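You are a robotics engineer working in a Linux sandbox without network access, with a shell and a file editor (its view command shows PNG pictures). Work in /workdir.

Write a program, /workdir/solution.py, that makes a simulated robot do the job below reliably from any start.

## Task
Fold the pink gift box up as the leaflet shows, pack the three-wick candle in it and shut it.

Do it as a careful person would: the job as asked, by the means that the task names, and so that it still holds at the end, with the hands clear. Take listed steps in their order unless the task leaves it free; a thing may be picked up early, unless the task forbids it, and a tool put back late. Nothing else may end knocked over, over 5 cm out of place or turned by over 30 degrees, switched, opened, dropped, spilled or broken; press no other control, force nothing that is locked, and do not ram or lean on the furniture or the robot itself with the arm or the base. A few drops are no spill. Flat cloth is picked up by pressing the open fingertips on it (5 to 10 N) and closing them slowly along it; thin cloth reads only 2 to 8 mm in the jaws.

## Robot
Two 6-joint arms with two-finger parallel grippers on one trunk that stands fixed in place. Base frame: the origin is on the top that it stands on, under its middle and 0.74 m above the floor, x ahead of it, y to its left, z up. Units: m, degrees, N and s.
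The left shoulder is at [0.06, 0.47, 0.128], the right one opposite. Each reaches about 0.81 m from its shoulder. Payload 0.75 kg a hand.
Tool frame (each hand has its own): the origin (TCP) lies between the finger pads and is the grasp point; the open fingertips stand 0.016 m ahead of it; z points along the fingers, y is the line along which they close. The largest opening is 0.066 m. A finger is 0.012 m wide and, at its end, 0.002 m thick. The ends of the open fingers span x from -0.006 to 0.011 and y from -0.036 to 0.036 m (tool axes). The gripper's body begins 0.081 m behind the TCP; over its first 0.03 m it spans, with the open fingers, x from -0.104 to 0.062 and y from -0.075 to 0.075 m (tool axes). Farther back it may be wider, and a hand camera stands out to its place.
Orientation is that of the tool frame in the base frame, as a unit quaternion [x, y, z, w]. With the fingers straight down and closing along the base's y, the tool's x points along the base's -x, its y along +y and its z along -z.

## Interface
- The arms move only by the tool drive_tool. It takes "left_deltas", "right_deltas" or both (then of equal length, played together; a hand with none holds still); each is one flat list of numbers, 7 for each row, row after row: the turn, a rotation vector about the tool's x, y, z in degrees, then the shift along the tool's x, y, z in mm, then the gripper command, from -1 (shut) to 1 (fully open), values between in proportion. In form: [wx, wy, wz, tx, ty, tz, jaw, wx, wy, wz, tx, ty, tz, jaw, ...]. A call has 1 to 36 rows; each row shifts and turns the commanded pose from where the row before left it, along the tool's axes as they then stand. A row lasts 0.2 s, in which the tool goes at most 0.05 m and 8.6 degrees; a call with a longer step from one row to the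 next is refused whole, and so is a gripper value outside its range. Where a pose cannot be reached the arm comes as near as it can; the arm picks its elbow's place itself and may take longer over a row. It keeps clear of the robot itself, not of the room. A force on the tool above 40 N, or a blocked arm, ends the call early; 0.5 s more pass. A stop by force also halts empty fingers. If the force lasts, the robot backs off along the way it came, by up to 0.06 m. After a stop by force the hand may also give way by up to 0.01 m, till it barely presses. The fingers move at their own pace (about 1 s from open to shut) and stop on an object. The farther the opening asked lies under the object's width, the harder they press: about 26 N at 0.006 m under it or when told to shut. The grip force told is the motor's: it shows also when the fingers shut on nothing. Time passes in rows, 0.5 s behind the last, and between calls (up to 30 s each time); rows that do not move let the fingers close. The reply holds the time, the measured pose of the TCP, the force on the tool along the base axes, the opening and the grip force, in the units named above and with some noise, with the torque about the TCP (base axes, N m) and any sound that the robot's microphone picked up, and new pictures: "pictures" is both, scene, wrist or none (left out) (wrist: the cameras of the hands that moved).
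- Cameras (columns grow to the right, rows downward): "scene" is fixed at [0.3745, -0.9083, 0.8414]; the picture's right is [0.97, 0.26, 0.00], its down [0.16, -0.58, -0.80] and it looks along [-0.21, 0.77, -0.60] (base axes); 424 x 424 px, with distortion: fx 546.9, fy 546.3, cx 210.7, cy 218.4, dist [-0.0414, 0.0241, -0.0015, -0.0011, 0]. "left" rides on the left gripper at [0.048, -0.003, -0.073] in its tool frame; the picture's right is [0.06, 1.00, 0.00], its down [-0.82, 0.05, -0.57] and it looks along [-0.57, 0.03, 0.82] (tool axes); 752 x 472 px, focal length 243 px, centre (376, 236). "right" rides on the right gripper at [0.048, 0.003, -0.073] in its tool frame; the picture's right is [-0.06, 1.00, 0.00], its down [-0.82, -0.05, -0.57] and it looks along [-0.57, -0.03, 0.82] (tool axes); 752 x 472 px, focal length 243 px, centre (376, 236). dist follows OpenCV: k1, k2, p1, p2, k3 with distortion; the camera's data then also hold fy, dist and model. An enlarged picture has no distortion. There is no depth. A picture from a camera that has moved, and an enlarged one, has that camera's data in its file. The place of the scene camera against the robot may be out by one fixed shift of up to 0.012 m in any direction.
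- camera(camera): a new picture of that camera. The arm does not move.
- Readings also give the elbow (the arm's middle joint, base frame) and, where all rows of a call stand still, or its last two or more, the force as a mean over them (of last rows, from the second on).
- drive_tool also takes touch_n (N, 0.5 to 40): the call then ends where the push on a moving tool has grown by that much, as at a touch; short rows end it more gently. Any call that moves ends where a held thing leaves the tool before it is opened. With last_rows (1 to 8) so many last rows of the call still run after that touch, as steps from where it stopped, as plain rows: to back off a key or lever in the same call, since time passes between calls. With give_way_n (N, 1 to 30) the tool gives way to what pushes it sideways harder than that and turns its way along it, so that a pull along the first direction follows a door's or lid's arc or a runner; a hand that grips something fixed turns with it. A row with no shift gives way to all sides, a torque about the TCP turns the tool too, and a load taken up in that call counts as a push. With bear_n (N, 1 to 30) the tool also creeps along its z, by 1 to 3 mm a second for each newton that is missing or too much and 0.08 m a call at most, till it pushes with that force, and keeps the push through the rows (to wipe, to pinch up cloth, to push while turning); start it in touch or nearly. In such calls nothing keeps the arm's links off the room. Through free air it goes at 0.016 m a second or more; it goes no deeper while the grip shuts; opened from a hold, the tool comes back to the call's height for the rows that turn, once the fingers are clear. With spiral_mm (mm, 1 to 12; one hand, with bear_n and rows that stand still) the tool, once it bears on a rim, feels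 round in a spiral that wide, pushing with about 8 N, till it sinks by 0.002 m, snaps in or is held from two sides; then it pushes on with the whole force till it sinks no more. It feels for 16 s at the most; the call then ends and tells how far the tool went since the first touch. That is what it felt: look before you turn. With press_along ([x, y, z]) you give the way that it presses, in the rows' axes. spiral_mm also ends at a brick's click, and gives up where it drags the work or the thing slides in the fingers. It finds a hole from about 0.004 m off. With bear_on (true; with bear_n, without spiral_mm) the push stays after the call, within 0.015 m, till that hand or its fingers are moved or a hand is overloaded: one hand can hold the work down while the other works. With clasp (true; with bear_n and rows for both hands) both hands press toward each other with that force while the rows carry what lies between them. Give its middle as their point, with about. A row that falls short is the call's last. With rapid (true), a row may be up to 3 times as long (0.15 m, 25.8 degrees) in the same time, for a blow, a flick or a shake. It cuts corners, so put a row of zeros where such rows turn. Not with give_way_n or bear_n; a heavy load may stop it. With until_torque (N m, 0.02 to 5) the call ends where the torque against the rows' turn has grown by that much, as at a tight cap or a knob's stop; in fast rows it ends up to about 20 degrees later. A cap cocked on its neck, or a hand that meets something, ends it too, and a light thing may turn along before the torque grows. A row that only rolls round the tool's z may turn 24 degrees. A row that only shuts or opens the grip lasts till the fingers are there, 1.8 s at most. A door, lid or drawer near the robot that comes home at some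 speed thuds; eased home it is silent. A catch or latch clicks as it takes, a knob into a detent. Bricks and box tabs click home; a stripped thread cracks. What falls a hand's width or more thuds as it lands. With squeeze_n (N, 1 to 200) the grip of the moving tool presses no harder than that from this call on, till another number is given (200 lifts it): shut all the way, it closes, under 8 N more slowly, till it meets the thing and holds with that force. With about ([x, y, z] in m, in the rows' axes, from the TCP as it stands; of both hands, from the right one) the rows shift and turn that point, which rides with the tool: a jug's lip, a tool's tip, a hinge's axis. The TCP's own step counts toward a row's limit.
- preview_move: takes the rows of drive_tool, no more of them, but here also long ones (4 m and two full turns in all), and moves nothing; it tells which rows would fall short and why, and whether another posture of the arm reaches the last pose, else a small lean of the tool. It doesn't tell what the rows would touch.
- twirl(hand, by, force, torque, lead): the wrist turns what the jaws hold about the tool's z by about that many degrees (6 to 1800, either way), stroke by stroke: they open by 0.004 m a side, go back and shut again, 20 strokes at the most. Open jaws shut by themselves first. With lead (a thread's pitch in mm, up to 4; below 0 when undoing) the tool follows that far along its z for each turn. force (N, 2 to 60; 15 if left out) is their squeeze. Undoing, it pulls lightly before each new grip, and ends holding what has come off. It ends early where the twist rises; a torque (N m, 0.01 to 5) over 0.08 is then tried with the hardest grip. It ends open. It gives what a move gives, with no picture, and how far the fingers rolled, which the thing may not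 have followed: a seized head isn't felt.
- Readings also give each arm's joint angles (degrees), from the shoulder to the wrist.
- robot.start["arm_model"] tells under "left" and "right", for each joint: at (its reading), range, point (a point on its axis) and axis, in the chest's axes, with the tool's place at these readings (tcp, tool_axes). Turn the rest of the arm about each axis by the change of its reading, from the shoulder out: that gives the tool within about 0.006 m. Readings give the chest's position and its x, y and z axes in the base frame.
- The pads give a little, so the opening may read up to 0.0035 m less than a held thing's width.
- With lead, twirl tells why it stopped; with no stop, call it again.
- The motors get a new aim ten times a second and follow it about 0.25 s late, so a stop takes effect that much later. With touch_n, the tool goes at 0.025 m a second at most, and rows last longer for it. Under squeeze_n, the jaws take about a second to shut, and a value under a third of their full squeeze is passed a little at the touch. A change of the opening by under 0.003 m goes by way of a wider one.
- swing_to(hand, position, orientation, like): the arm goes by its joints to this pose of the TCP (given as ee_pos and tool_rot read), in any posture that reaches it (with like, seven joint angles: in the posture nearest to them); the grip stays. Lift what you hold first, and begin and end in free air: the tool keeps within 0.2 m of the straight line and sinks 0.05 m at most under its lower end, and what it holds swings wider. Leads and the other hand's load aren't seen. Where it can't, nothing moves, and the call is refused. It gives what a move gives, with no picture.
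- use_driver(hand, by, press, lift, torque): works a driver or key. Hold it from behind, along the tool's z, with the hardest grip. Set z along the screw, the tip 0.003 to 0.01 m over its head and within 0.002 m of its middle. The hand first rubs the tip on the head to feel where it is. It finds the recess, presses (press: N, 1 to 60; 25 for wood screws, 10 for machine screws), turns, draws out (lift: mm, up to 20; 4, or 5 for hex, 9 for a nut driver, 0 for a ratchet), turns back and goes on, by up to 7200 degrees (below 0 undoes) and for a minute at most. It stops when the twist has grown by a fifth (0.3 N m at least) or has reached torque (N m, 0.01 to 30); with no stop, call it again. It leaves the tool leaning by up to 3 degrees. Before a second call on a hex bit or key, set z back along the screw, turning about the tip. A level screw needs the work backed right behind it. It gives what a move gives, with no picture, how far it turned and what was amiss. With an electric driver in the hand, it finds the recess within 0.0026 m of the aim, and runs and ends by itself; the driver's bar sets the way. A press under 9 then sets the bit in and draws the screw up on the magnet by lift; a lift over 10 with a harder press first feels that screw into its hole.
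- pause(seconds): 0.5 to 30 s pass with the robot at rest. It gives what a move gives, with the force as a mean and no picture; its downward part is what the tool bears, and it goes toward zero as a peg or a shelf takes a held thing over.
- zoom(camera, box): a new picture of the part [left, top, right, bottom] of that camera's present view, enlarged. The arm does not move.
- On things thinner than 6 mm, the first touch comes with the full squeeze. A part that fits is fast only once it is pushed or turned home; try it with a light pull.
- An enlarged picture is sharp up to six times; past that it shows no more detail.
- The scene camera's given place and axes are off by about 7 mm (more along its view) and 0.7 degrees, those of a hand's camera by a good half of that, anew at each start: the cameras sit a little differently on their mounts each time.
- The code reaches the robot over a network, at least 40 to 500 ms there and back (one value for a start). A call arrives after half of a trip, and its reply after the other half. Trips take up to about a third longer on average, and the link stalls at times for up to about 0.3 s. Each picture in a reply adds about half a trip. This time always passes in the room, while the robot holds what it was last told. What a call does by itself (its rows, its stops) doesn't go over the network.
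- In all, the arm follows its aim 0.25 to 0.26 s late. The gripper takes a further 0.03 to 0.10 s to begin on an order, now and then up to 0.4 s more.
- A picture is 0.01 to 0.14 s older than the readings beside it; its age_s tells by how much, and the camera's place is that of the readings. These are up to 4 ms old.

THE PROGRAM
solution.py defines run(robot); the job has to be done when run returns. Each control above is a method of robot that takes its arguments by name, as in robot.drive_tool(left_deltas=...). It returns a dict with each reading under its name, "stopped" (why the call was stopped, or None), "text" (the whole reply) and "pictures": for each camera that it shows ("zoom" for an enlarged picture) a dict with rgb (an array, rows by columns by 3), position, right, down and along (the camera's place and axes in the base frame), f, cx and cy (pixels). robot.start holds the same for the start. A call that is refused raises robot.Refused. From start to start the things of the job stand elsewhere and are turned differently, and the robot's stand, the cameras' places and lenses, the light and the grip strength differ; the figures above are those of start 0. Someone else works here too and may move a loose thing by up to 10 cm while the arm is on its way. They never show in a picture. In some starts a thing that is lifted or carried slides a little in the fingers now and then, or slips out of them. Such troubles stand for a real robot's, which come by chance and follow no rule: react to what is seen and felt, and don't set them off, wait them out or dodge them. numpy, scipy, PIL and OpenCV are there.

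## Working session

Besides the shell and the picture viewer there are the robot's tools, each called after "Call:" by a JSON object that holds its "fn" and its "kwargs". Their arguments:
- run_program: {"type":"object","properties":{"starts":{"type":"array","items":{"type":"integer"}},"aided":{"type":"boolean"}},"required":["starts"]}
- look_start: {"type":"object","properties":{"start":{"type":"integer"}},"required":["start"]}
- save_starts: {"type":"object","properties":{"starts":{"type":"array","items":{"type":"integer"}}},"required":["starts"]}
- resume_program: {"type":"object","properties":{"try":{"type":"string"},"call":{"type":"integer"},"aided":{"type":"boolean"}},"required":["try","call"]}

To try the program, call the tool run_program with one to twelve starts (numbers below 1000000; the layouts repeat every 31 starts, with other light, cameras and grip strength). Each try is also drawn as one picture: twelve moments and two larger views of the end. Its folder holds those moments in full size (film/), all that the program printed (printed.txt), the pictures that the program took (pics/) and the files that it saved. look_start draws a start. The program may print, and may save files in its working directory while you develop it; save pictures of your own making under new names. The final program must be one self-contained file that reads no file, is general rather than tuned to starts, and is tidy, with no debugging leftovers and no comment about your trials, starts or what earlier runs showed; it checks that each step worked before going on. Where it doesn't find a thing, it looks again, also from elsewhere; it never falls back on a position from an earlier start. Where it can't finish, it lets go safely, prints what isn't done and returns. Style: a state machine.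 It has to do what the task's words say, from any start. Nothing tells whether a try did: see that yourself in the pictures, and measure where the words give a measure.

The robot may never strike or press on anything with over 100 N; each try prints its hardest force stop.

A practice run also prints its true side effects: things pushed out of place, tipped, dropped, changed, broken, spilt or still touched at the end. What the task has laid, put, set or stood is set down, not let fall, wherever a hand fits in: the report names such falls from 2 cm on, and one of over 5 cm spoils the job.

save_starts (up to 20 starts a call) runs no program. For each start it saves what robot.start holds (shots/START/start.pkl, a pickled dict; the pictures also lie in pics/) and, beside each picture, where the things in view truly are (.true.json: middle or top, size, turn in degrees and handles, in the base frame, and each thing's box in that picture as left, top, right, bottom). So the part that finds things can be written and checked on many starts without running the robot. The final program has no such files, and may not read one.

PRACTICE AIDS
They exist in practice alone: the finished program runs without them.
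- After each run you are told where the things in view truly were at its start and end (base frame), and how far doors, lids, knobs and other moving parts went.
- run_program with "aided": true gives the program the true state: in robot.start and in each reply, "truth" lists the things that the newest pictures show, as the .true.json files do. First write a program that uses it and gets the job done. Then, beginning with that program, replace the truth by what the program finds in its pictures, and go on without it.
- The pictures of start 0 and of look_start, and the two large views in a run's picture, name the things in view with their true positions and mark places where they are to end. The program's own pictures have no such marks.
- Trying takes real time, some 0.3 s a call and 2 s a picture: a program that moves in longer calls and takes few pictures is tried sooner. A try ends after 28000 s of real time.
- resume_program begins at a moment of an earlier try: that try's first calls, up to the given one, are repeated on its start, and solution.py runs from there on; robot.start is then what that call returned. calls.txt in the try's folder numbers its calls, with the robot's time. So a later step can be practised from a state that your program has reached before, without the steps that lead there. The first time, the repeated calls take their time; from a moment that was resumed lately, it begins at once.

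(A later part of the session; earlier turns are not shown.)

```bash
cd /workdir && cat src/a_base.py src/b_box.py src/c_track.py src/c_vision.py
```

```text
"""Folds the pink gift box, packs the three-wick candle in it and shuts it.

Lengths are in mm, angles in degrees (joint angles in radians), forces in N. The box frame has its origin under
the middle of the box's floor, u toward the front wall and v toward the left wall. Moves are written for the left
hand and mirrored for the right one.
"""
import re
from dataclasses import dataclass, replace

import cv2
import numpy as np
from scipy.optimize import least_squares
from scipy.spatial.transform import Rotation

LEFT, RIGHT = 'left', 'right'
HANDS = (LEFT, RIGHT)
SIDE = {LEFT: 1, RIGHT: -1}
OTHER = {LEFT: RIGHT, RIGHT: LEFT}
X, Y, Z = np.eye(3)
rad, deg, norm = np.radians, np.degrees, np.linalg.norm


class Trouble(Exception):
    """A step did not go as it should."""


# ---------------------------------------------------------------------------------------------------- geometry

def sin(angle):
    return np.sin(rad(angle))


def cos(angle):
    return np.cos(rad(angle))


def vec(*parts):
    return np.array(parts, float)


def unit(vectors):
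    return vectors / (norm(vectors, axis=-1, keepdims=True) + 1e-12)


def rot(vector):
    """The matrix of a rotation vector given in radians."""
    return cv2.Rodrigues(np.asarray(vector, float))[0]


def rotvec(matrix):
    return Rotation.from_matrix(matrix).as_rotvec()


def pose(axes=np.eye(3), origin=(0, 0, 0)):
    frame = np.eye(4)
    frame[:3, :3], frame[:3, 3] = axes, origin
    return frame


def place(x, y, turn):
    """A frame that lies on the table."""
    return pose(rot(Z * rad(turn)), (x, y, 0))


def heading(frame):
    return deg(np.arctan2(frame[1, 0], frame[0, 0]))


def inverse(frame):
    return pose(frame[:3, :3].T, -frame[:3, :3].T @ frame[:3, 3])


def carry(frame, points):
    return np.asarray(points, float) @ frame[:3, :3].T + frame[:3, 3]


def nudged(frame, step):
    """The frame shifted by step[:3] and turned about its own origin by step[3:] degrees."""
    return pose(rot(rad(step[3:])) @ frame[:3, :3], frame[:3, 3] + step[:3])


def offset(frame, start):
    """The step by which start is nudged into frame."""
    return np.r_[frame[:3, 3] - start[:3, 3], deg(rotvec(frame[:3, :3] @ start[:3, :3].T))]


# --------------------------------------------------------------------------------------------------- arm model

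SHOULDER = {hand: vec(60, 470 * SIDE[hand], 128) for hand in HANDS}
FLANGE = np.array([[0., 0, 1], [0, 1, 0], [-1, 0, 0]])
TIP = vec(4.5, 0, 16)
STIFFNESS = vec(43, 265, 227, 10.4, 37, 10.4)
FRICTION = rad([[-.2, -1.7, -.8, -.2, -.2, -.25], [.2, -.15, .3, .2, .3, .2]])


def forward(hand, q):
    upper = rot(Z * q[0]) @ rot(Y * q[1])
    fore = upper @ rot(Y * (q[2] - np.pi / 2))
    wrist = fore @ rot(X * q[3]) @ rot(Y * q[4]) @ rot(X * q[5])
    return pose(wrist @ FLANGE, SHOULDER[hand] + upper @ (60, 0, 300) + fore[:, 0] * 300 + wrist[:, 0] * 200)


def postures(hand, tool):
    """The joint angles that reach a pose of the tool: with the wrist bent down, and with it bent up."""
    wrist = tool[:3, 3] - 200 * tool[:3, 2] - SHOULDER[hand]
    upper, crook = np.hypot(60, 300), np.arctan2(60, 300)
    reach = min(norm(wrist), upper + 299.9)
    waist = np.arctan2(wrist[1], wrist[0])
    shoulder = (np.arctan2(norm(wrist[:2]), wrist[2]) - crook
                - np.arccos((upper ** 2 + reach ** 2 - 300 ** 2) / (2 * upper * reach)))
    elbow = np.pi + crook - np.arccos((upper ** 2 + 300 ** 2 - reach ** 2) / (2 * upper * 300))
    m = (rot(Z * waist) @ rot(Y * (shoulder + elbow - np.pi / 2))).T @ tool[:3, :3] @ FLANGE.T
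    return [vec(waist, shoulder, elbow, np.arctan2(s * m[1, 0], -s * m[2, 0]),
                s * np.arccos(np.clip(m[0, 0], -1, 1)), np.arctan2(s * m[0, 1], s * m[0, 2])) for s in (1, -1)]


def nearest_posture(hand, tool, near):
    return min(postures(hand, tool), key=lambda q: abs(q - near).sum())


def jacobian(hand, q):
    """Motion of the fingertips (m, radians) for a radian of each joint."""
    tool = forward(hand, q)
    columns = []
    for step in np.eye(6) * 1e-5:
        change = (forward(hand, q + step) - tool) * 1e5
        spin = change[:3, :3] @ tool[:3, :3].T
        columns.append([*carry(change, TIP) / 1000, spin[2, 1], spin[0, 2], spin[1, 0]])
    return np.array(columns).T


# --------------------------------------------------------------------------------------------------- box model

def box_panels():
    """For each panel: its parent, a point of its crease, the way it points from there and its outline, all flat."""
    def both_halves(half):
        return half + [(u, -v) for u, v in half[::-1]]

    panels = {
        'floor': (None, (0, 0), (1, 0), both_halves([(54, 88.3), (-54, 88.3)])),
        'front': ('floor', (54, 0), (1, 0), both_halves([(96, 2), (97.5, 6), (101, 9.5), (106, 11), (106, 85.3),
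                                                         (54, 85.3)])),
        'back': ('floor', (-54, 0), (-1, 0), both_halves([(-54, 85.3), (-107, 85.3)])),
        'lid': ('back', (-107, 0), (-1, 0), both_halves([(-107, 77), (-211.7, 77)])),
        'tuck': ('lid', (-211.7, 0), (-1, 0), both_halves([(-211.7, 73.3), (-236, 73.3), (-244, 71.5),
                                                           (-251.5, 66.5), (-256, 60), (-258, 52)]))}
    ear = [(56.5, 85), (103.8, 85), (102.3, 109), (88.3, 134), (60, 134), (56.5, 130.5)]
    wing = [(-109.5, 77), (-110.5, 85), (-114, 92), (-120, 99), (-128, 106), (-140, 114), (-153, 121.3),
            (-189, 121.3), (-204.5, 77)]
    inner = [(50.5, 148.1), (48, 198), (38, 198), (38, 201), (18, 201), (18, 198)]
    for side, sign in SIDE.items():
        for name, parent, crease, outline in (
                ('front ear', 'front', 85, ear),
                ('back ear', 'back', 85, [(-u, v) for u, v in ear[::-1]]),
                ('wing', 'lid', 77, wing),
                ('outer', 'floor', 88.3, [(55, 88.3), (55, 141.3), (-55, 141.3), (-55, 88.3)]),
                ('top', f'{side} outer', 141.3, [(50.5, 141.3), (50.5, 148.1), (-50.5, 148.1), (-50.5, 141.3)]),
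                ('inner', f'{side} top', 148.1, inner + [(-u, v) for u, v in inner[::-1]])):
            panels[f'{side} {name}'] = (parent, (0, crease * sign), (0, sign),
                                        [(u, v * sign) for u, v in outline[::sign]])
    return panels


PANELS = box_panels()
NAMES = list(PANELS)
CREASES = NAMES[1:]
FLAT = dict.fromkeys(CREASES, 0.)
CREASE_POINT = np.array([(*point, 1.5) for _, point, _, _ in PANELS.values()])
CREASE_AXIS = np.array([(way[1], -way[0], 0.) for _, _, way, _ in PANELS.values()])
PARENT = [NAMES.index(parent or 'floor') for parent, *_ in PANELS.values()]
CANDLE = vec(125, 52, 34)


def folded(angles):
    """For each panel, the frame that takes its flat outline to its place in the box frame."""
    frames = [np.eye(4)]
    for k, name in enumerate(CREASES, 1):
        turn = rot(CREASE_AXIS[k] * rad(angles[name]))
        frames.append(frames[PARENT[k]] @ pose(turn, CREASE_POINT[k] - turn @ CREASE_POINT[k]))
    return np.array(frames)


def panel_chart():
    """The number of the panel at each half millimetre of the flat blank; -1 beside it."""
    chart = np.full((1200, 1200), -1, 'i2')
    for k, (*_, outline) in enumerate(PANELS.values()):
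        cv2.fillPoly(chart, [np.round(np.array(outline)[:, ::-1] * 2 + 600).astype('i4')], k)
    return chart


CHART = panel_chart()


def panel_at(points):
    index = np.clip(np.round(points[..., :2] * 2 + 600), 0, 1199).astype(int)
    return CHART[index[..., 0], index[..., 1]]


def along_outline(outline, spacing):
    """Evenly spread points of a counter-clockwise outline, and the outward normal at each."""
    points, normals = [], []
    for start, end in zip(np.array(outline, float), np.roll(outline, -1, 0)):
        count = max(1, round(norm(end - start) / spacing))
        points += [(*start + (end - start) * (k + .5) / count, 0) for k in range(count)]
        normals += [np.cross((*unit(end - start), 0), Z)] * count
    return np.array(points), np.array(normals)


def rim_samples():
    """Points on all panels' rims: place, normal, panel, and the crease that they lie on (0 on a cut edge)."""
    samples = []
    for k, (*_, outline) in enumerate(PANELS.values()):
        points, normals = along_outline(outline, 4)
        beside = panel_at(points + .8 * normals)
        crease = [k if j == PARENT[k] else j if j > 0 and PARENT[j] == k else 0 for j in beside]
        samples.append((points, normals, np.full(len(points), k), crease))
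    return [np.concatenate(column) for column in zip(*samples)]


def turned_by():
    """Table of which crease (column) moves which panel (row)."""
    table = np.eye(len(NAMES))
    for k in range(1, len(NAMES)):
        table[k] += table[PARENT[k]]
    return table[:, 1:]


RIM, RIM_NORMAL, RIM_PANEL, RIM_CREASE = rim_samples()
TURNED_BY = turned_by()
FACE = np.array([(u, v, 1.5) for u in range(-250, 110, 14) for v in range(-196, 200, 14)])
FACE = FACE[panel_at(FACE) >= 0]


@dataclass
class Box:
    """Where the box is, and how far each crease is folded."""
    frame: np.ndarray
    angles: dict

    def bent(self, angles):
        return Box(self.frame, {**self.angles, **angles})

    def panels(self):
        return self.frame @ folded(self.angles)

    def face_points(self):
        return on_panels(self.panels()[panel_at(FACE)], FACE)


def on_panels(frames, points):
    return np.einsum('nij,nj->ni', frames[:, :3, :3], points) + frames[:, :3, 3]


def track(box, views, unsure):
    """The box as the views show it, from how it is expected to be; None if they do not bear that out."""
    slack = {name: 8 if name in unsure else 2 for name in CREASES}
    box, fitting, _ = align(box, views, (10, 10, .5, .3, .3, 4), slack, (14, 9, 6, 4, 3, 2))
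    return box if fitting > 40 else None


# ------------------------------------------------------------------------------------------------------ vision

def ramp(value, low, high):
    return np.clip((value - low) / (high - low), 0, 1)


def given_camera(picture):
    left, _, right = np.linalg.svd(np.column_stack([picture['right'], picture['down'], picture['along']]))
    return pose(left @ right, np.array(picture['position']) * 1000)


class View:
    """A picture, sorted by colour, with its camera's place and how far that may be off (mm, degrees)."""

    def __init__(self, picture, camera, slack):
        self.camera, self.slack = camera, np.repeat(slack, 3)
        self.focal, self.centre = picture['f'], vec(picture['cx'], picture['cy']) - .5
        self.rgb = cv2.GaussianBlur(picture['rgb'].astype('f4'), (0, 0), .6) + 4
        red, green, blue = np.log(self.rgb).transpose(2, 0, 1)
        magenta, lit = red + blue - 2 * green, ramp(self.rgb[..., 0], 45, 65)
        self.pink = ramp(magenta, .1, .22) * ramp(red - green, .08, .16) * ramp(blue - green, -.35, -.25) * lit
        self.wood = ramp(-magenta, .04, .12) * ramp(green - blue, .2, .3) * ramp(red - green, .03, .1) * lit
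        self.wax = (ramp(blue - green, -.33, -.25) * ramp(-magenta, -.14, -.08) * ramp(green - red, -.22, -.16)
                    * ramp(self.rgb[..., 1], 105, 135))

    def project(self, points):
        """Picture positions of points; far outside the picture for those behind the camera."""
        local = carry(inverse(self.camera), points)
        depth = local[..., 2:]
        return np.where(depth > 10, local[..., :2] / np.maximum(depth, 10) * self.focal + self.centre, -999)

    def read(self, layer, spots):
        """The layer's values at a table of picture positions."""
        return cv2.remap(layer, spots.astype('f4'), None, cv2.INTER_LINEAR)

    def across(self, points, along, outward):
        """For points on an edge: picture position, the edge's normal there, and pixels along it for a mm's shift."""
        spots = self.project(points)
        normal = unit(self.project(points + .1 * along) - spots) @ [[0, -1], [1, 0]]
        normal *= np.sign(((self.project(points + .1 * outward) - spots) * normal).sum(1))[:, None]
        local = carry(inverse(self.camera), points)
        gain = np.c_[normal, -(normal * local[:, :2]).sum(1) / local[:, 2]] * self.focal / local[:, 2:]
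        return spots, normal, gain @ self.camera[:3, :3].T

    def edges(self, inside, spots, normal, reach):
        """How far along each normal a patch of the layer inside ends in an edge, and how plain that edge is."""
        steps = np.arange(-reach - 3, reach + 3.1, .5)
        lines = spots[:, None] + normal[:, None] * steps[:, None]
        colour, patch = self.read(self.rgb, lines), self.read(inside, lines)
        slope = norm(colour[:, 7:-3] - colour[:, 3:-7], axis=2)
        before, here, after = slope[:, :-2], slope[:, 1:-1], slope[:, 2:]
        plain = (ramp(here / (norm(colour[:, 2:-10], axis=2) + 1), .03, .14) * patch[:, 2:-10]
                 * (.7 + .3 * ramp(patch[:, 2:-10] - patch[:, 9:-3], 0, .5))
                 * (here >= np.maximum(before, after)) * (colour[:, 12:, 0] > 3))
        best = np.arange(len(spots)), (plain * np.exp(-(steps[6:-6] / reach) ** 2 / 2)).argmax(1)
        shift = (after - before)[best] / (8 * here - 4 * before - 4 * after + 1e-3)[best]
        return steps[6:-6][best[1]] + np.clip(shift, -.25, .25), plain[best]


def seen_rims(box, view):
    """The points of the box's rims that the view should show: place, panel, and what View.across tells of them."""
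    frames = box.panels()
    eye = np.einsum('kji,kj->ki', frames[:, :3, :3], view.camera[:3, 3] - frames[:, :3, 3])
    fold = vec(180, *(box.angles[name] for name in CREASES))[RIM_CREASE]
    facing = unit(eye[RIM_PANEL] - RIM - 1.5 * Z)[:, 2]
    mitre = -np.sign(facing) * 1.5 * np.tan(rad(np.clip(fold, -100, 100)) / 2) * (RIM_CREASE > 0)
    flat = RIM + RIM_NORMAL * mitre[:, None] + np.outer(1.5 + 1.5 * np.sign(facing), Z)
    points = on_panels(frames[RIM_PANEL], flat)
    spots = view.project(points)
    index = np.flatnonzero((abs(fold) > 35) & (abs(facing) > .12) & (spots > 4).all(1)
                           & (spots < np.array(view.pink.shape[::-1]) - 5).all(1))
    local = (points[index] - frames[:, None, :3, 3]) @ frames[:, :3, :3]
    ray = eye[:, None] - local
    share = (1.5 - local[..., 2]) / np.where(ray[..., 2] == 0, 1e-9, ray[..., 2])
    hidden = (share > 0) & (share < 1) & (panel_at(local + ray * share[..., None]) == np.arange(len(NAMES))[:, None])
    index = index[~hidden.any(0)]
    axes = frames[RIM_PANEL[index], :3, :3]
    outward = np.einsum('nij,nj->ni', axes, RIM_NORMAL[index])
    return points[index], RIM_PANEL[index], *view.across(points[index], np.cross(axes[:, :, 2], outward), outward)


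def robust_step(rows, misses, weights, reach, total, slack):
    """The step that best makes up for the misses, outliers apart, with total + step held within slack of zero.

    Gives the step and the weight matrix of what the misses told about it.
    """
    step = np.zeros(len(slack))
    for width in (reach, reach / 2, reach / 3, reach / 4):
        weighed = rows.T * weights / (1 + ((misses - rows @ step) / max(width, .8)) ** 2)
        step = np.linalg.solve(weighed @ rows + np.diag(slack ** -2), weighed @ misses - total / slack ** 2)
    return step, weighed @ rows


def align(box, views, frame_slack, angle_slack, reaches):
    """Shifts the box, its creases and the cameras, each within its slack, until the rims lie on the edges seen.

    Gives the box, the number of rim points that fit, and the weight matrix of what the edges told.
    """
    slack = np.r_[frame_slack, [angle_slack.get(name, 1e-3) for name in CREASES], *(view.slack for view in views)]
    first = 6 + len(CREASES)
    total = np.zeros(len(slack))
    for reach in reaches:
        rows, misses, weights = [np.zeros((0, len(slack)))], [[]], [[]]
        frames = box.panels()[1:]
        axes, pivots = np.einsum('kij,kj->ki', frames[:, :3, :3], CREASE_AXIS[1:]), on_panels(frames, CREASE_POINT[1:])
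        for k, view in enumerate(views):
            points, panel, spots, normal, gain = seen_rims(box, view)
            if not len(points):
                continue
            miss, plain = view.edges(view.pink, spots, normal, reach)
            row = np.zeros((len(points), len(slack)))
            row[:, :6] = np.c_[gain, rad(np.cross(points - box.frame[:3, 3], gain))]
            row[:, 6:first] = rad((np.cross(points[:, None] - pivots, gain[:, None]) * axes).sum(2)) * TURNED_BY[panel]
            row[:, first + 6 * k:first + 6 * k + 6] = -np.c_[gain, rad(np.cross(points - view.camera[:3, 3], gain))]
            spread = np.hypot(.6, .5 * norm(gain, axis=1))
            rows.append(row / spread[:, None])
            misses.append(miss / spread)
            weights.append(plain ** 2 / 4)
        rows, misses, weights = np.vstack(rows), np.concatenate(misses), np.concatenate(weights)
        step, told = robust_step(rows, misses, weights, reach, total, slack)
        total += step
        fitting = int(((abs(misses - rows @ step) < 1.2) & (weights > .05)).sum())
        box = Box(nudged(box.frame, step[:6]), {name: box.angles[name] + step[6 + k] for k, name in enumerate(CREASES)})
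        for k, view in enumerate(views):
            view.camera = nudged(view.camera, step[first + 6 * k:first + 6 * k + 6])
    return box, fitting, told


def places_around(frame, reach, step, turn, turn_step):
    """A grid of frames on the table round the given one."""
    shifts = np.arange(-(reach // step), reach // step + 1) * step
    grid = np.stack(np.meshgrid(frame[0, 3] + shifts, frame[1, 3] + shifts), -1).reshape(-1, 2)
    turns = heading(frame) + np.arange(-(turn // turn_step), turn // turn_step + 1) * turn_step
    frames = np.repeat([place(0, 0, angle) for angle in turns], len(grid), 0)
    frames[:, :2, 3] = np.tile(grid, (len(turns), 1))
    return frames


def best_place(frames, points, weights, views, layers):
    """Of many frames, the one that puts the weighted points on the highest values of the views' layers."""
    scores = []
    for batch in np.array_split(frames, len(frames) // 500 + 1):
        spread = points @ batch[:, :3, :3].transpose(0, 2, 1) + batch[:, None, :3, 3]
        scores.append(sum(view.read(layer, view.project(spread)) @ weights for view, layer in zip(views, layers)))
    return frames[np.concatenate(scores).argmax()]


def search_box(box, views, reach, turn):
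    """Finds the box, with its creases as they are, within reach and turn of where it is taken to be."""
    points = Box(np.eye(4), box.angles).face_points()
    layers = [cv2.GaussianBlur(view.pink - view.wood, (0, 0), 2) for view in views]
    frame = box.frame
    for grid, some in (((reach, 16, turn, 8), points[::4]), ((16, 4, 8, 2), points[::2])):
        frame = best_place(places_around(frame, *grid), some, np.ones(len(some)), views, layers)
    return Box(frame, box.angles)


def oblong(length, width, spacing):
    """Points and normals round an oblong whose length lies along v."""
    return along_outline(vec((1, -1), (1, 1), (-1, 1), (-1, -1)) * (width / 2, length / 2), spacing)


WAX_RIM, WAX_NORMAL = oblong(CANDLE[0] - 4, CANDLE[1] - 4, 4)


def search_candle(near, views, reach):
    """The likeliest frame of the candle's top, which is a white oblong with a dark border, at the height of near."""
    inside, border = oblong(105, 30, 15)[0], oblong(131, 58, 15)[0]
    points = np.vstack([inside, border]) + Z * near[2, 3]
    weights = np.r_[np.full(len(inside), 1 / len(inside)), np.full(len(border), -1 / len(border))]
    layers = [cv2.GaussianBlur(view.wax, (0, 0), 1.5) for view in views]
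    frame = near
    for grid in ((reach, 8, 90, 10), (10, 2, 10, 2)):
        frame = best_place(places_around(frame, *grid), points, weights, views, layers)
    return nudged(frame, np.r_[Z * near[2, 3], 0, 0, 0])


def align_candle(top, views, slack):
    """Fits the frame of the candle's top to the edges seen; None if too little of it shows."""
    total, slack = np.zeros(6), vec(*slack)
    for reach in (14, 9, 6, 4, 3, 2):
        points, outward = carry(top, WAX_RIM), WAX_NORMAL @ top[:3, :3].T
        rows, misses, weights = [], [], []
        for view in views:
            spots, normal, gain = view.across(points, np.cross(top[:3, 2], outward), outward)
            miss, plain = view.edges(view.wax, spots, normal, reach)
            spread = np.hypot(.6, norm(gain, axis=1))
            rows.append(np.c_[gain, rad(np.cross(points - top[:3, 3], gain))] / spread[:, None])
            misses.append(miss / spread)
            weights.append(plain ** 2 * (view.read(view.rgb, (spots + normal * (miss[:, None] + 1.5))[None])[0, :, 0]
                                         < .8 * view.read(view.rgb, (spots + normal * (miss[:, None] - 2))[None])[0, :, 0]))
        rows, misses, weights = np.vstack(rows), np.concatenate(misses), np.concatenate(weights)
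        step = robust_step(rows, misses, weights, reach, total, slack)[0]
        total += step
        top = nudged(top, step)
    fits = ((abs(misses - rows @ step) < 1.5) & (weights > .3)).reshape(len(views), -1).any(0)
    ends = abs(WAX_NORMAL[:, 1]) > .5
    return top if fits[ends].mean() > .3 and fits[~ends].mean() > .4 else None


def finger_rims():
    """Points on the outline of the open fingers' ends as the hand's camera sees it, the way it runs, and outward."""
    upper, lower = vec(9.28, 33, 15.38), vec(-.17, 32.37, 13.82)
    samples = [[vector * (1, sign, 1) for vector in (start + way * t, way, outward)]
               for sign in (1, -1)
               for start, way, outward, ts in ((upper, vec(.208, .414, -1), X, np.linspace(3, 24, 12)),
                                               (upper, lower - upper, vec(0, -1, 0), np.linspace(.25, .75, 6)),
                                               (lower, vec(-.335, .085, -1), -Y, np.linspace(3, 45, 14)))
               for t in ts]
    return np.array(samples).transpose(1, 0, 2)


def true_mount(pictures, given):
    """Where a hand's camera sits in the tool frame, from the open fingers in its pictures."""
    bright = np.quantile([picture['rgb'] for picture in pictures], .8, axis=0)
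    view = View({**pictures[0], 'rgb': bright}, given, (0, 0))
    light = np.log(view.rgb.mean(2))
    dark = ramp(cv2.dilate(light, np.ones((13, 13))) - light, .15, .35)
    points, along, outward = finger_rims()
    normal = view.across(points, along, outward)[1]
    shifts = np.mgrid[-12:13, -12:13, -12:13].reshape(3, -1).T
    spots = view.project(points - shifts[:, None])
    contrast = view.read(light, spots + 2.5 * normal) - view.read(light, spots - 2.5 * normal)
    step = np.r_[shifts[np.clip(contrast, 0, .6).sum(1).argmax()], 0., 0, 0]

    def misses(step):
        view.camera = nudged(given, step)
        return np.r_[((view.project(points) - targets) * normal).sum(1) * plain * 2, step / (3, 3, 3, .3, .3, .3)]

    for reach in (6, 4, 3, 2):
        view.camera = nudged(given, step)
        spots, normal, _ = view.across(points, along, outward)
        miss, plain = view.edges(dark, spots, normal, reach)
        targets = spots + normal * miss[:, None]
        step = least_squares(misses, step, loss='soft_l1').x
    if np.mean((abs(miss) < .7) & (plain > .5)) < .8:
        raise Trouble("the fingers are not plain in the hand's camera")
    return nudged(given, step)
```

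```bash
cd /workdir && cat src/d_rig.py src/e_look.py src/g_main.py
```

```text
# ------------------------------------------------------------------------------------------------------ motion

def tool_axes(along, toward):
    """Tool axes with z along the first vector and x as near as can be to the second."""
    z = unit(np.asarray(along, float))
    x = unit(toward - z * (z @ toward))
    return np.column_stack([x, np.cross(z, x), z])


def lean(frontward, outward, camera=180):
    """Fingers down, the wrist leaning to the front and outward, the hand's camera on the side of this azimuth."""
    return tool_axes((-np.tan(rad(frontward)), -np.tan(rad(outward)), -1), vec(cos(camera), sin(camera), 0))


def slant(azimuth, tilt, roll):
    """Fingers down, the wrist leaning toward an azimuth, then rolled from where the camera is on that side."""
    return rot(Z * rad(azimuth)) @ rot(Y * rad(tilt)) @ np.diag([1., -1, -1]) @ rot(Z * rad(roll))


@dataclass
class Aim:
    """The place between the fingertips, the tool's axes, the opening, and the force and torque (N m) to exert."""
    point: np.ndarray
    axes: np.ndarray
    gap: float
    push: np.ndarray = (0, 0, 0)
    twist: np.ndarray = (0, 0, 0)

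    def __post_init__(self):
        self.point, self.push, self.twist = vec(*self.point), vec(*self.push), vec(*self.twist)

    def tool(self):
        return pose(self.axes, self.point - self.axes @ TIP)

    def but(self, **changes):
        return replace(self, **changes)

    def by(self, *shift):
        return self.but(point=self.point + shift)

    def drawn_back(self, distance):
        return self.by(*-distance * self.axes[:, 2])

    def pressing(self, force):
        return self.but(push=-force * Z, twist=(0, 0, 0))

    def toward(self, other, share):
        point, gap, push, twist = (getattr(self, name) * (1 - share) + getattr(other, name) * share
                                   for name in ('point', 'gap', 'push', 'twist'))
        return Aim(point, self.axes @ rot(rotvec(self.axes.T @ other.axes) * share), gap, push, twist)

    def of(self, hand):
        """The same aim for that hand: mirrored if it is the right one."""
        mirror = np.diag([1., SIDE[hand], 1])
        return Aim(mirror @ self.point, mirror @ self.axes @ mirror, self.gap, mirror @ self.push,
                   SIDE[hand] * mirror @ self.twist)

    def within(self, frame):
        axes = frame[:3, :3]
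        return Aim(carry(frame, self.point), axes @ self.axes, self.gap, axes @ self.push, axes @ self.twist)

    def rows_to(self, other, step, turn):
        """How many rows the way to the other aim takes."""
        return int(np.ceil(max(1, norm(other.point - self.point) / step, norm(other.push - self.push) / 2,
                               abs(other.gap - self.gap) / max(step / 2, 5),
                               deg(norm(rotvec(self.axes.T @ other.axes))) / turn)))


class Arm:
    """One arm: its readings, how they are off, and what it was last told."""

    def __init__(self, hand, start):
        self.hand = hand
        self.bias, self.shift, self.friction = np.zeros(6), np.zeros(3), FRICTION.copy()
        self.take(start)
        self.mount = inverse(self.reading) @ given_camera(start['pictures'][hand])
        self.settle(min(66, self.opening))

    def take(self, reply):
        hand, sign = self.hand, -SIDE[self.hand]
        self.reading = pose(Rotation.from_quat(reply[f'{hand}_tool_rot']).as_matrix(),
                            np.array(reply[f'{hand}_ee_pos']) * 1000)
        angles = rad(np.delete(reply[f'{hand}_joint angles'], 2)) * (sign, 1, 1, sign, 1, sign)
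        self.q = nearest_posture(hand, self.reading, angles)
        self.opening = reply[f'{hand}_opening'] * 1000

    def tool(self, q):
        """The true pose of the tool at these joint readings."""
        return pose(origin=self.shift) @ forward(self.hand, q + self.bias)

    def settle(self, gap):
        """Takes the place where the arm stands for its aim, as the robot does after a stop."""
        self.command, self.goal, self.lead = self.reading, self.q, np.full(6, .5)
        self.aim = self.aim_at(self.q, gap)

    def aim_at(self, q, gap):
        tool = self.tool(q)
        return Aim(carry(tool, TIP), tool[:3, :3], gap)

    def joints_for(self, aim, near):
        return nearest_posture(self.hand, pose(origin=-self.shift) @ aim.tool(), near + self.bias) - self.bias

    def step_to(self, aim):
        """The change of the commanded pose that brings the soft joints to the aim against friction and load."""
        q = self.joints_for(aim, self.goal)
        motion = jacobian(self.hand, q)
        self.lead = np.clip(self.lead + (q - self.goal) / rad(.12), 0, 1)
        if aim.push[2] < -4.5:
            self.lead[1:3] = motion[2, 1:3] < 0
        low, high = self.friction
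        before = self.command
        self.goal, self.aim = q, aim
        self.command = forward(self.hand, q + low + (high - low) * self.lead
                               + motion.T @ np.r_[aim.push, aim.twist] / STIFFNESS)
        return inverse(before) @ self.command

    def learn_friction(self, goals):
        """After a free move through these goals, moves the friction's limits by what each joint fell short."""
        run = np.zeros(6)
        for change in np.diff(goals, axis=0):
            run = np.where(change * run < 0, 0, run) + change
        short = np.clip(self.goal - self.q, -rad(.6), rad(.6))
        for joint in np.flatnonzero(abs(run) > rad(1)):
            self.friction[int(run[joint] > 0), joint] += .4 * short[joint]


class Mover:
    """Moves the arms through aims that are given in a working frame, as for the left hand."""

    def __init__(self, robot):
        self.robot = robot
        self.arms = {hand: Arm(hand, robot.start) for hand in HANDS}
        self.frame = np.eye(4)
        self.heard = ''
        self.stops = 0

    def call(self, control, **arguments):
        try:
            reply = getattr(self.robot, control)(**arguments)
        except self.robot.Refused as refusal:
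            raise Trouble(f'{control} was refused: {refusal}')
        for hand, arm in self.arms.items():
            if f'{hand}_ee_pos' in reply:
                arm.take(reply)
        self.heard += ''.join(line for line in reply['text'].split('\n') if 'heard' in line)
        return reply

    def now(self, hand):
        return self.arms[hand].aim.within(inverse(self.frame)).of(hand)

    def reached(self, hand):
        """Where the hand truly is, as an aim."""
        arm = self.arms[hand]
        return arm.aim_at(arm.q, arm.opening).within(inverse(self.frame)).of(hand)

    def placed(self, hand, aim):
        return aim.of(hand).within(self.frame)

    def swing(self, hand, aim, wrist_up=False):
        """Goes to a pose in free air by the joints."""
        arm, aim, sign = self.arms[hand], self.placed(hand, aim), -SIDE[hand]
        options = postures(hand, aim.tool())
        q = arm.joints_for(aim, options[1] if wrist_up else min(options, key=lambda option: abs(option[3])))
        command = forward(hand, q)
        reply = self.call('swing_to', hand=hand, position=(command[:3, 3] / 1000).tolist(),
                          orientation=Rotation.from_matrix(command[:3, :3]).as_quat().tolist(),
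                          like=np.insert(deg(q) * (sign, 1, 1, sign, 1, sign), 2, 0).tolist())
        if reply['stopped']:
            arm.settle(arm.aim.gap)
            raise Trouble(reply['stopped'])
        arm.command, arm.goal, arm.lead, arm.aim = command, q, np.full(6, .5), aim.but(gap=arm.aim.gap)

    def path(self, hand, aims, step=25, turn=6):
        """One aim in the base frame for each row of the way through the aims."""
        way, start = [], self.arms[hand].aim
        for aim in aims:
            end = self.placed(hand, aim)
            count = start.rows_to(end, step, turn)
            way += [start.toward(end, (k + 1) / count) for k in range(count)]
            start = end
        return way

    def play(self, ways, free=False, **options):
        """Drives each hand along its way; after a stop, goes on from where the hands stand."""
        length = max(map(len, ways.values()))
        ways = {hand: way + way[-1:] * (length - len(way)) for hand, way in ways.items()}
        rows, origin = {hand: [] for hand in ways}, []
        goals = {hand: [self.arms[hand].goal] for hand in ways}
        for index in range(length):
            steps = {hand: self.arms[hand].step_to(way[index]) for hand, way in ways.items()}
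            parts = 1 + int(max(max(norm(s[:3, 3]) / 48, deg(norm(rotvec(s[:3, :3]))) / 8.4) for s in steps.values()))
            origin += [index] * parts
            for hand, step in steps.items():
                turn, jaw = rotvec(step[:3, :3]) / parts, np.clip(ways[hand][index].gap / 33 - 1, -1, 1)
                rows[hand] += [[*deg(turn), *rot(-turn * k) @ step[:3, 3] / parts, jaw] for k in range(parts)]
                goals[hand].append(self.arms[hand].goal)
        for first in range(0, len(origin), 36):
            reply = self.call('drive_tool', **options,
                              **{f'{hand}_deltas': np.ravel(rows[hand][first:first + 36]).tolist() for hand in ways})
            if reply['stopped']:
                row = re.search(r'row (\d+)', reply['stopped'])
                index = origin[min(first + int(row[1]) - 1, len(origin) - 1)] if row else length - 1
                for hand, way in ways.items():
                    self.arms[hand].settle(way[index].gap)
                self.stops += 1 if 'left the tool' in reply['stopped'] else 9 if free else 3
                if self.stops > 8:
                    raise Trouble(reply['stopped'])
                if index + 1 < length:
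                    return self.play({hand: way[index + 1:] for hand, way in ways.items()}, **options)
                return reply
        for hand in ways if free else ():
            self.arms[hand].learn_friction(goals[hand])
        return reply

    def go(self, hand, *aims, step=25, turn=6, **options):
        return self.play({hand: self.path(hand, aims, step, turn)}, **options)

    def go_both(self, aims, step=25, free=False):
        self.play({hand: self.path(hand, [aim], step) for hand, aim in aims.items()}, free)

    def glide(self, hand, *aims):
        """Goes through free air, easing in at the end."""
        *way, end = self.path(hand, aims, 30, 7)
        last = way[-1] if way else self.arms[hand].aim
        self.play({hand: way + [last.toward(end, share) for share in (.6, .9, 1)]}, free=True)

    def work(self, hand, *aims, step=8, turn=4):
        """Moves one hand while the other, which holds the card, takes up its push."""
        way, holder = self.path(hand, aims, step, turn), self.arms[OTHER[hand]].aim
        counter = [-.8 * aim.push * (1, 1, 0) for aim in way]
        self.play({hand: way, OTHER[hand]: [
            holder.but(push=force + holder.push * Z, twist=np.cross(aim.point - holder.point, force) * Z / 1000)
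            for aim, force in zip(way, counter)]})

    def ride(self, aims, goal):
        """Slides the box, which the hands hold at these aims, from the working frame to the goal."""
        start, step = self.frame, offset(goal, self.frame)
        count = 1 + int(max(norm(step[:3]) / 14, abs(step[5]) / 4,
                            *(self.now(hand).rows_to(aim, 14, 4) for hand, aim in aims.items())))
        ways = {hand: [self.now(hand).toward(aim, share).of(hand).within(nudged(start, step * share))
                       for share in np.linspace(0, 1, count + 1)[1:]] for hand, aim in aims.items()}
        self.frame = goal
        self.play(ways)

    def touch(self, hand, aim):
        """Goes down from the aim until a fingertip stands."""
        depth = 0
        while depth > -7:
            self.go(hand, aim.by(0, 0, depth).pressing(5), step=4)
            before, depth = depth, self.reached(hand).point[2] - aim.point[2]
            if depth > before - 1.2:
                return
        raise Trouble('the fingertip found nothing to stand on')

    def lift_off(self, hand, rise, *then):
        """Takes the push off a fingertip where it has got to, lifts it, and goes on by these shifts."""
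        aim = self.now(hand).pressing(0)
        aim = aim.but(point=(*self.reached(hand).point[:2], aim.point[2]))
        self.go(hand, aim, aim.by(0, 0, 12), step=12)
        self.go(hand, aim.by(0, 0, rise), *(aim.by(0, 0, rise).by(*shift) for shift in then))


# ----------------------------------------------------------------------------------------------------- looking

REST = Aim((250, 200, 150), lean(0, 30, 90), 66)
ARM_SLACK = np.r_[[3.] * 6, .6, .6, .6, .25, .25, .25, 1.5, 2, 2.5]
SCENE_SLACK = vec(15, 15, 15, .7, .7, .7)


@dataclass
class Sighting:
    """Where a camera stood, seen from the flat blank in one of its places, with the weights of that measurement."""
    camera: str
    joints: np.ndarray
    blank: int
    frame: np.ndarray
    weights: np.ndarray


def sight_blank(box, view, noise):
    """The frame and the weights of a sighting; None if the view shows too little of the blank."""
    box = search_box(box, [view], 48, 16)
    _, fitting, told = align(box, [view], [1e-3] * 6, {}, (20, 14, 10, 7, 5, 3, 2, 2))
    if fitting < 120:
        return None
    axes = np.kron(np.eye(2), box.frame[:3, :3])
    spread = np.linalg.inv(axes.T @ told[-6:, -6:] @ axes + 1e-4 * np.eye(6)) + np.diag(np.repeat(noise, 3) ** 2)
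    return inverse(box.frame) @ view.camera, np.linalg.cholesky(np.linalg.inv(spread)).T


class Rig(Mover):
    """The arms and the cameras, with what they last showed of the box and the candle."""

    def __init__(self, robot):
        super().__init__(robot)
        self.given_scene = given_camera(robot.start['pictures']['scene'])
        self.overview = View(robot.start['pictures']['scene'], self.given_scene, (0, 0))
        self.mounts, self.sightings, self.blanks = {}, [], []
        self.box = self.candle = self.holder = None
        self.table_level, self.seated, self.packed, self.upset = 0, set(), False, False

    def rest(self, *hands):
        frame, self.frame = self.frame, np.eye(4)
        try:
            for hand in hands:
                if self.now(hand).rows_to(REST.but(gap=self.now(hand).gap), 5, 2) > 1:
                    self.swing(hand, REST)
                self.arms[hand].aim = self.arms[hand].aim.but(gap=66)
        finally:
            self.frame = frame

    def hand_pictures(self, hands):
        return self.play({hand: [self.arms[hand].aim] for hand in hands}, pictures='wrist')['pictures']

    def hand_views(self, hands):
        pictures = self.hand_pictures(hands)
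        return [View(pictures[hand], self.arms[hand].tool(self.arms[hand].q) @ self.arms[hand].mount, (.8, .15))
                for hand in hands]

    def scene_view(self, points, margin, slack=(.3, .015)):
        """An enlarged picture of the scene camera that takes in the points, with a margin round them."""
        spots, size = self.overview.project(points), min(self.overview.pink.shape) - 1
        scale = self.overview.focal / norm(np.mean(points, 0) - self.overview.camera[:3, 3])
        half = np.clip(np.ptp(spots, axis=0).max() / 2 + margin * scale, 36, size / 2)
        middle = np.clip((spots.min(0) + spots.max(0)) / 2, half, size - half)
        picture = self.call('zoom', camera='scene', box=np.r_[middle - half, middle + half].astype(int).tolist())
        picture = picture['pictures']['zoom']
        return View(picture, self.overview.camera @ inverse(self.given_scene) @ given_camera(picture), slack)

    def survey(self, tour):
        """Pictures the flat blank from the poses of the tour, and learns from that how arms and cameras are off."""
        x, y = self.box.frame[:2, 3]
        self.frame = place(np.clip(x, 200, 240), np.clip(y, -60, 60), 0)
        shots = []
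        for aim in tour:
            self.go_both({hand: aim for hand in HANDS}, step=35, free=True)
            pictures = self.hand_pictures(HANDS)
            shots += [(hand, arm.q, pictures[hand]) for hand, arm in self.arms.items()]
        self.rest(*HANDS)
        for hand, arm in self.arms.items():
            if hand not in self.mounts:
                arm.mount = self.mounts[hand] = true_mount([shot[2] for shot in shots if shot[0] == hand], arm.mount)
        found = [(hand, q, sight_blank(self.box, View(picture, self.arms[hand].tool(q) @ self.arms[hand].mount, (25, 5)),
                                       (.5, .12))) for hand, q, picture in shots]
        found.append(('scene', None, sight_blank(self.box, self.scene_view(self.box.face_points(), 70, (15, 1)),
                                                 (.3, .005))))
        fresh = [Sighting(camera, q, len(self.blanks), *seen) for camera, q, seen in found if seen]
        blanks, agree = self.calibrate(self.sightings + fresh, self.blanks + [self.box.frame])
        fresh = [seen for seen, agrees in zip(fresh, agree[len(self.sightings):]) if agrees]
        if min(sum(seen.camera == hand for seen in fresh) for hand in HANDS) < .6 * len(tour):
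            raise Trouble('the pictures of the blank do not agree')
        self.sightings, self.blanks = self.sightings + fresh, blanks
        self.believe(Box(blanks[-1], self.box.angles))

    def calibrate(self, sightings, blanks):
        """Fits joint offsets, camera mounts and the blank's places; gives those, and which sightings agree."""
        slack = np.r_[ARM_SLACK, ARM_SLACK, SCENE_SLACK, np.tile((60, 60, 8), len(blanks))]

        def adopt(values):
            for arm, own in zip(self.arms.values(), values[:30].reshape(2, 15)):
                arm.bias, arm.shift = rad(own[:6]), own[12:] - 2 * Z
                arm.mount = nudged(self.mounts[arm.hand], own[6:12])
            self.overview.camera = nudged(self.given_scene, values[30:36])
            return [nudged(frame, (x, y, 0, 0, 0, turn)) for frame, (x, y, turn) in zip(blanks, values[36:].reshape(-1, 3))]

        def misses(values):
            frames, out = adopt(values), []
            for seen in sightings:
                arm = self.arms.get(seen.camera)
                camera = arm.tool(seen.joints) @ arm.mount if arm else self.overview.camera
                out += [*seen.weights @ offset(seen.frame, inverse(frames[seen.blank]) @ camera)]
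            return np.array(out)

        total = np.zeros(len(slack))
        for width in (60, 20, 10, 10):
            miss = misses(total)
            rows = np.array([(miss - misses(total + step)) * 1e3 for step in np.eye(len(slack)) * 1e-3]).T
            total += robust_step(rows, miss, np.ones(len(miss)), width, total, slack)[0]
        agree = norm(misses(total).reshape(-1, 6), axis=1) < 6
        for arm in self.arms.values():
            arm.aim = arm.aim_at(arm.goal, arm.aim.gap)
        return adopt(total), agree

    def believe(self, box):
        self.frame = place(*box.frame[:2, 3], heading(box.frame))
        self.box = Box(self.frame, box.angles)

    def look(self, expected=None):
        """Measures the box with all cameras, the free hands at rest; expected gives the creases that were worked on."""
        expected = expected or {}
        box = Box(self.frame, self.box.angles).bent(expected)
        self.rest(*(hand for hand in HANDS if hand != self.holder))
        views = self.hand_views(HANDS) + [self.scene_view(box.face_points(), 25)]
        found = track(box, views, expected)
        if not found:
            views = self.hand_views(HANDS) + [self.scene_view(box.face_points(), 130)]
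            found = track(search_box(box, views, 128, 40), views, CREASES)
        if not found:
            self.box = box
            raise Trouble('the box is not where it should be')
        self.believe(found)

    def confirm(self, hand):
        """Makes sure, with the camera of a hand that is about to touch the box, that the box is still in its place."""
        found = track(self.box, self.hand_views([hand]), ())
        if not found or norm(offset(found.frame, self.frame) * (1, 1, 0, 0, 0, 2)) > 6:
            raise Trouble('the box has moved')


# ----------------------------------------------------------------------------------------------- state machine

def next_step(rig):
    """The first step, with its arguments, that the box and the candle as last seen still need; None when all is done."""
    if rig.upset:
        return recover,
    if not rig.blanks:
        return find_blank,
    angles = rig.box.angles
    if rig.candle is None:
        return find_candle,
    if not rig.packed and len(rig.seated) < 2 and candle_in_the_way(rig):
        return park_candle,
    if angles['front'] < 50:
        if not at_station(rig, 'front'):
            return drag_blank,
        if len(rig.blanks) < 2:
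            return survey_again,
    elif angles['back'] < 50 and not at_station(rig, 'back'):
        return slide_to_back_station,
    for wall in WALLS:
        if angles[wall] < 50:
            return (raise_wall if angles[f'right {wall} ear'] > 12 else flip_ear), wall
    rolled = [hand for hand in HANDS if angles[f'{hand} outer'] > 80 and angles[f'{hand} top'] > 55]
    for hand in HANDS:
        for wall in WALLS:
            if hand not in rolled and angles[f'{hand} {wall} ear'] < 65:
                return fold_ear, hand, wall
    for hand in (RIGHT, LEFT):
        if hand not in rolled:
            if angles['back'] < 79 and not rolled:
                return right_back_wall, hand
            return (roll_side if angles[f'{hand} outer'] > 25 else raise_side), hand
    for hand in HANDS:
        if hand not in rig.seated:
            return seat_side, hand
    if angles['lid'] > 85:
        return None
    if not rig.packed:
        return pack_candle,
    if angles['right wing'] < 82:
        return fold_wing, RIGHT
    return shut_lid, RIGHT


def back_away(rig):
    """Lets go, and takes both hands up and out to their places of rest."""
    rig.stops, rig.holder, rig.frame = 0, None, np.eye(4)
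    for hand in HANDS:
        aim = rig.reached(hand)
        aim = aim.but(gap=min(66, aim.gap + 20))
        if aim.point[2] < 140 or aim.point[1] < 150:
            out = aim.drawn_back(40)
            out = out.but(point=(*out.point[:2], max(out.point[2], 110)))
            rig.go(hand, aim, step=20, squeeze_n=200)
            rig.go(hand, aim.drawn_back(40), out, out.by(20, max(0, 190 - out.point[1]), 30), step=14)
        rig.rest(hand)
    if rig.box:
        rig.frame = rig.box.frame


def recover(rig):
    back_away(rig)
    if rig.blanks:
        rig.look()
    rig.upset = False


def run(robot):
    rig, tries = Rig(robot), {}
    while step := next_step(rig):
        action, *arguments = step
        tries[step] = tries.get(step, 0) + 1
        if tries[step] > {flip_ear: 6, recover: 12}.get(action, 3):
            print('Not done:', action.__name__, *arguments)
            return back_away(rig)
        try:
            rig.stops = 0
            action(rig, *arguments)
        except Trouble as trouble:
            print(action.__name__, *arguments, '-', trouble)
            rig.upset = True
    print('The candle is packed and the box is shut.')
```

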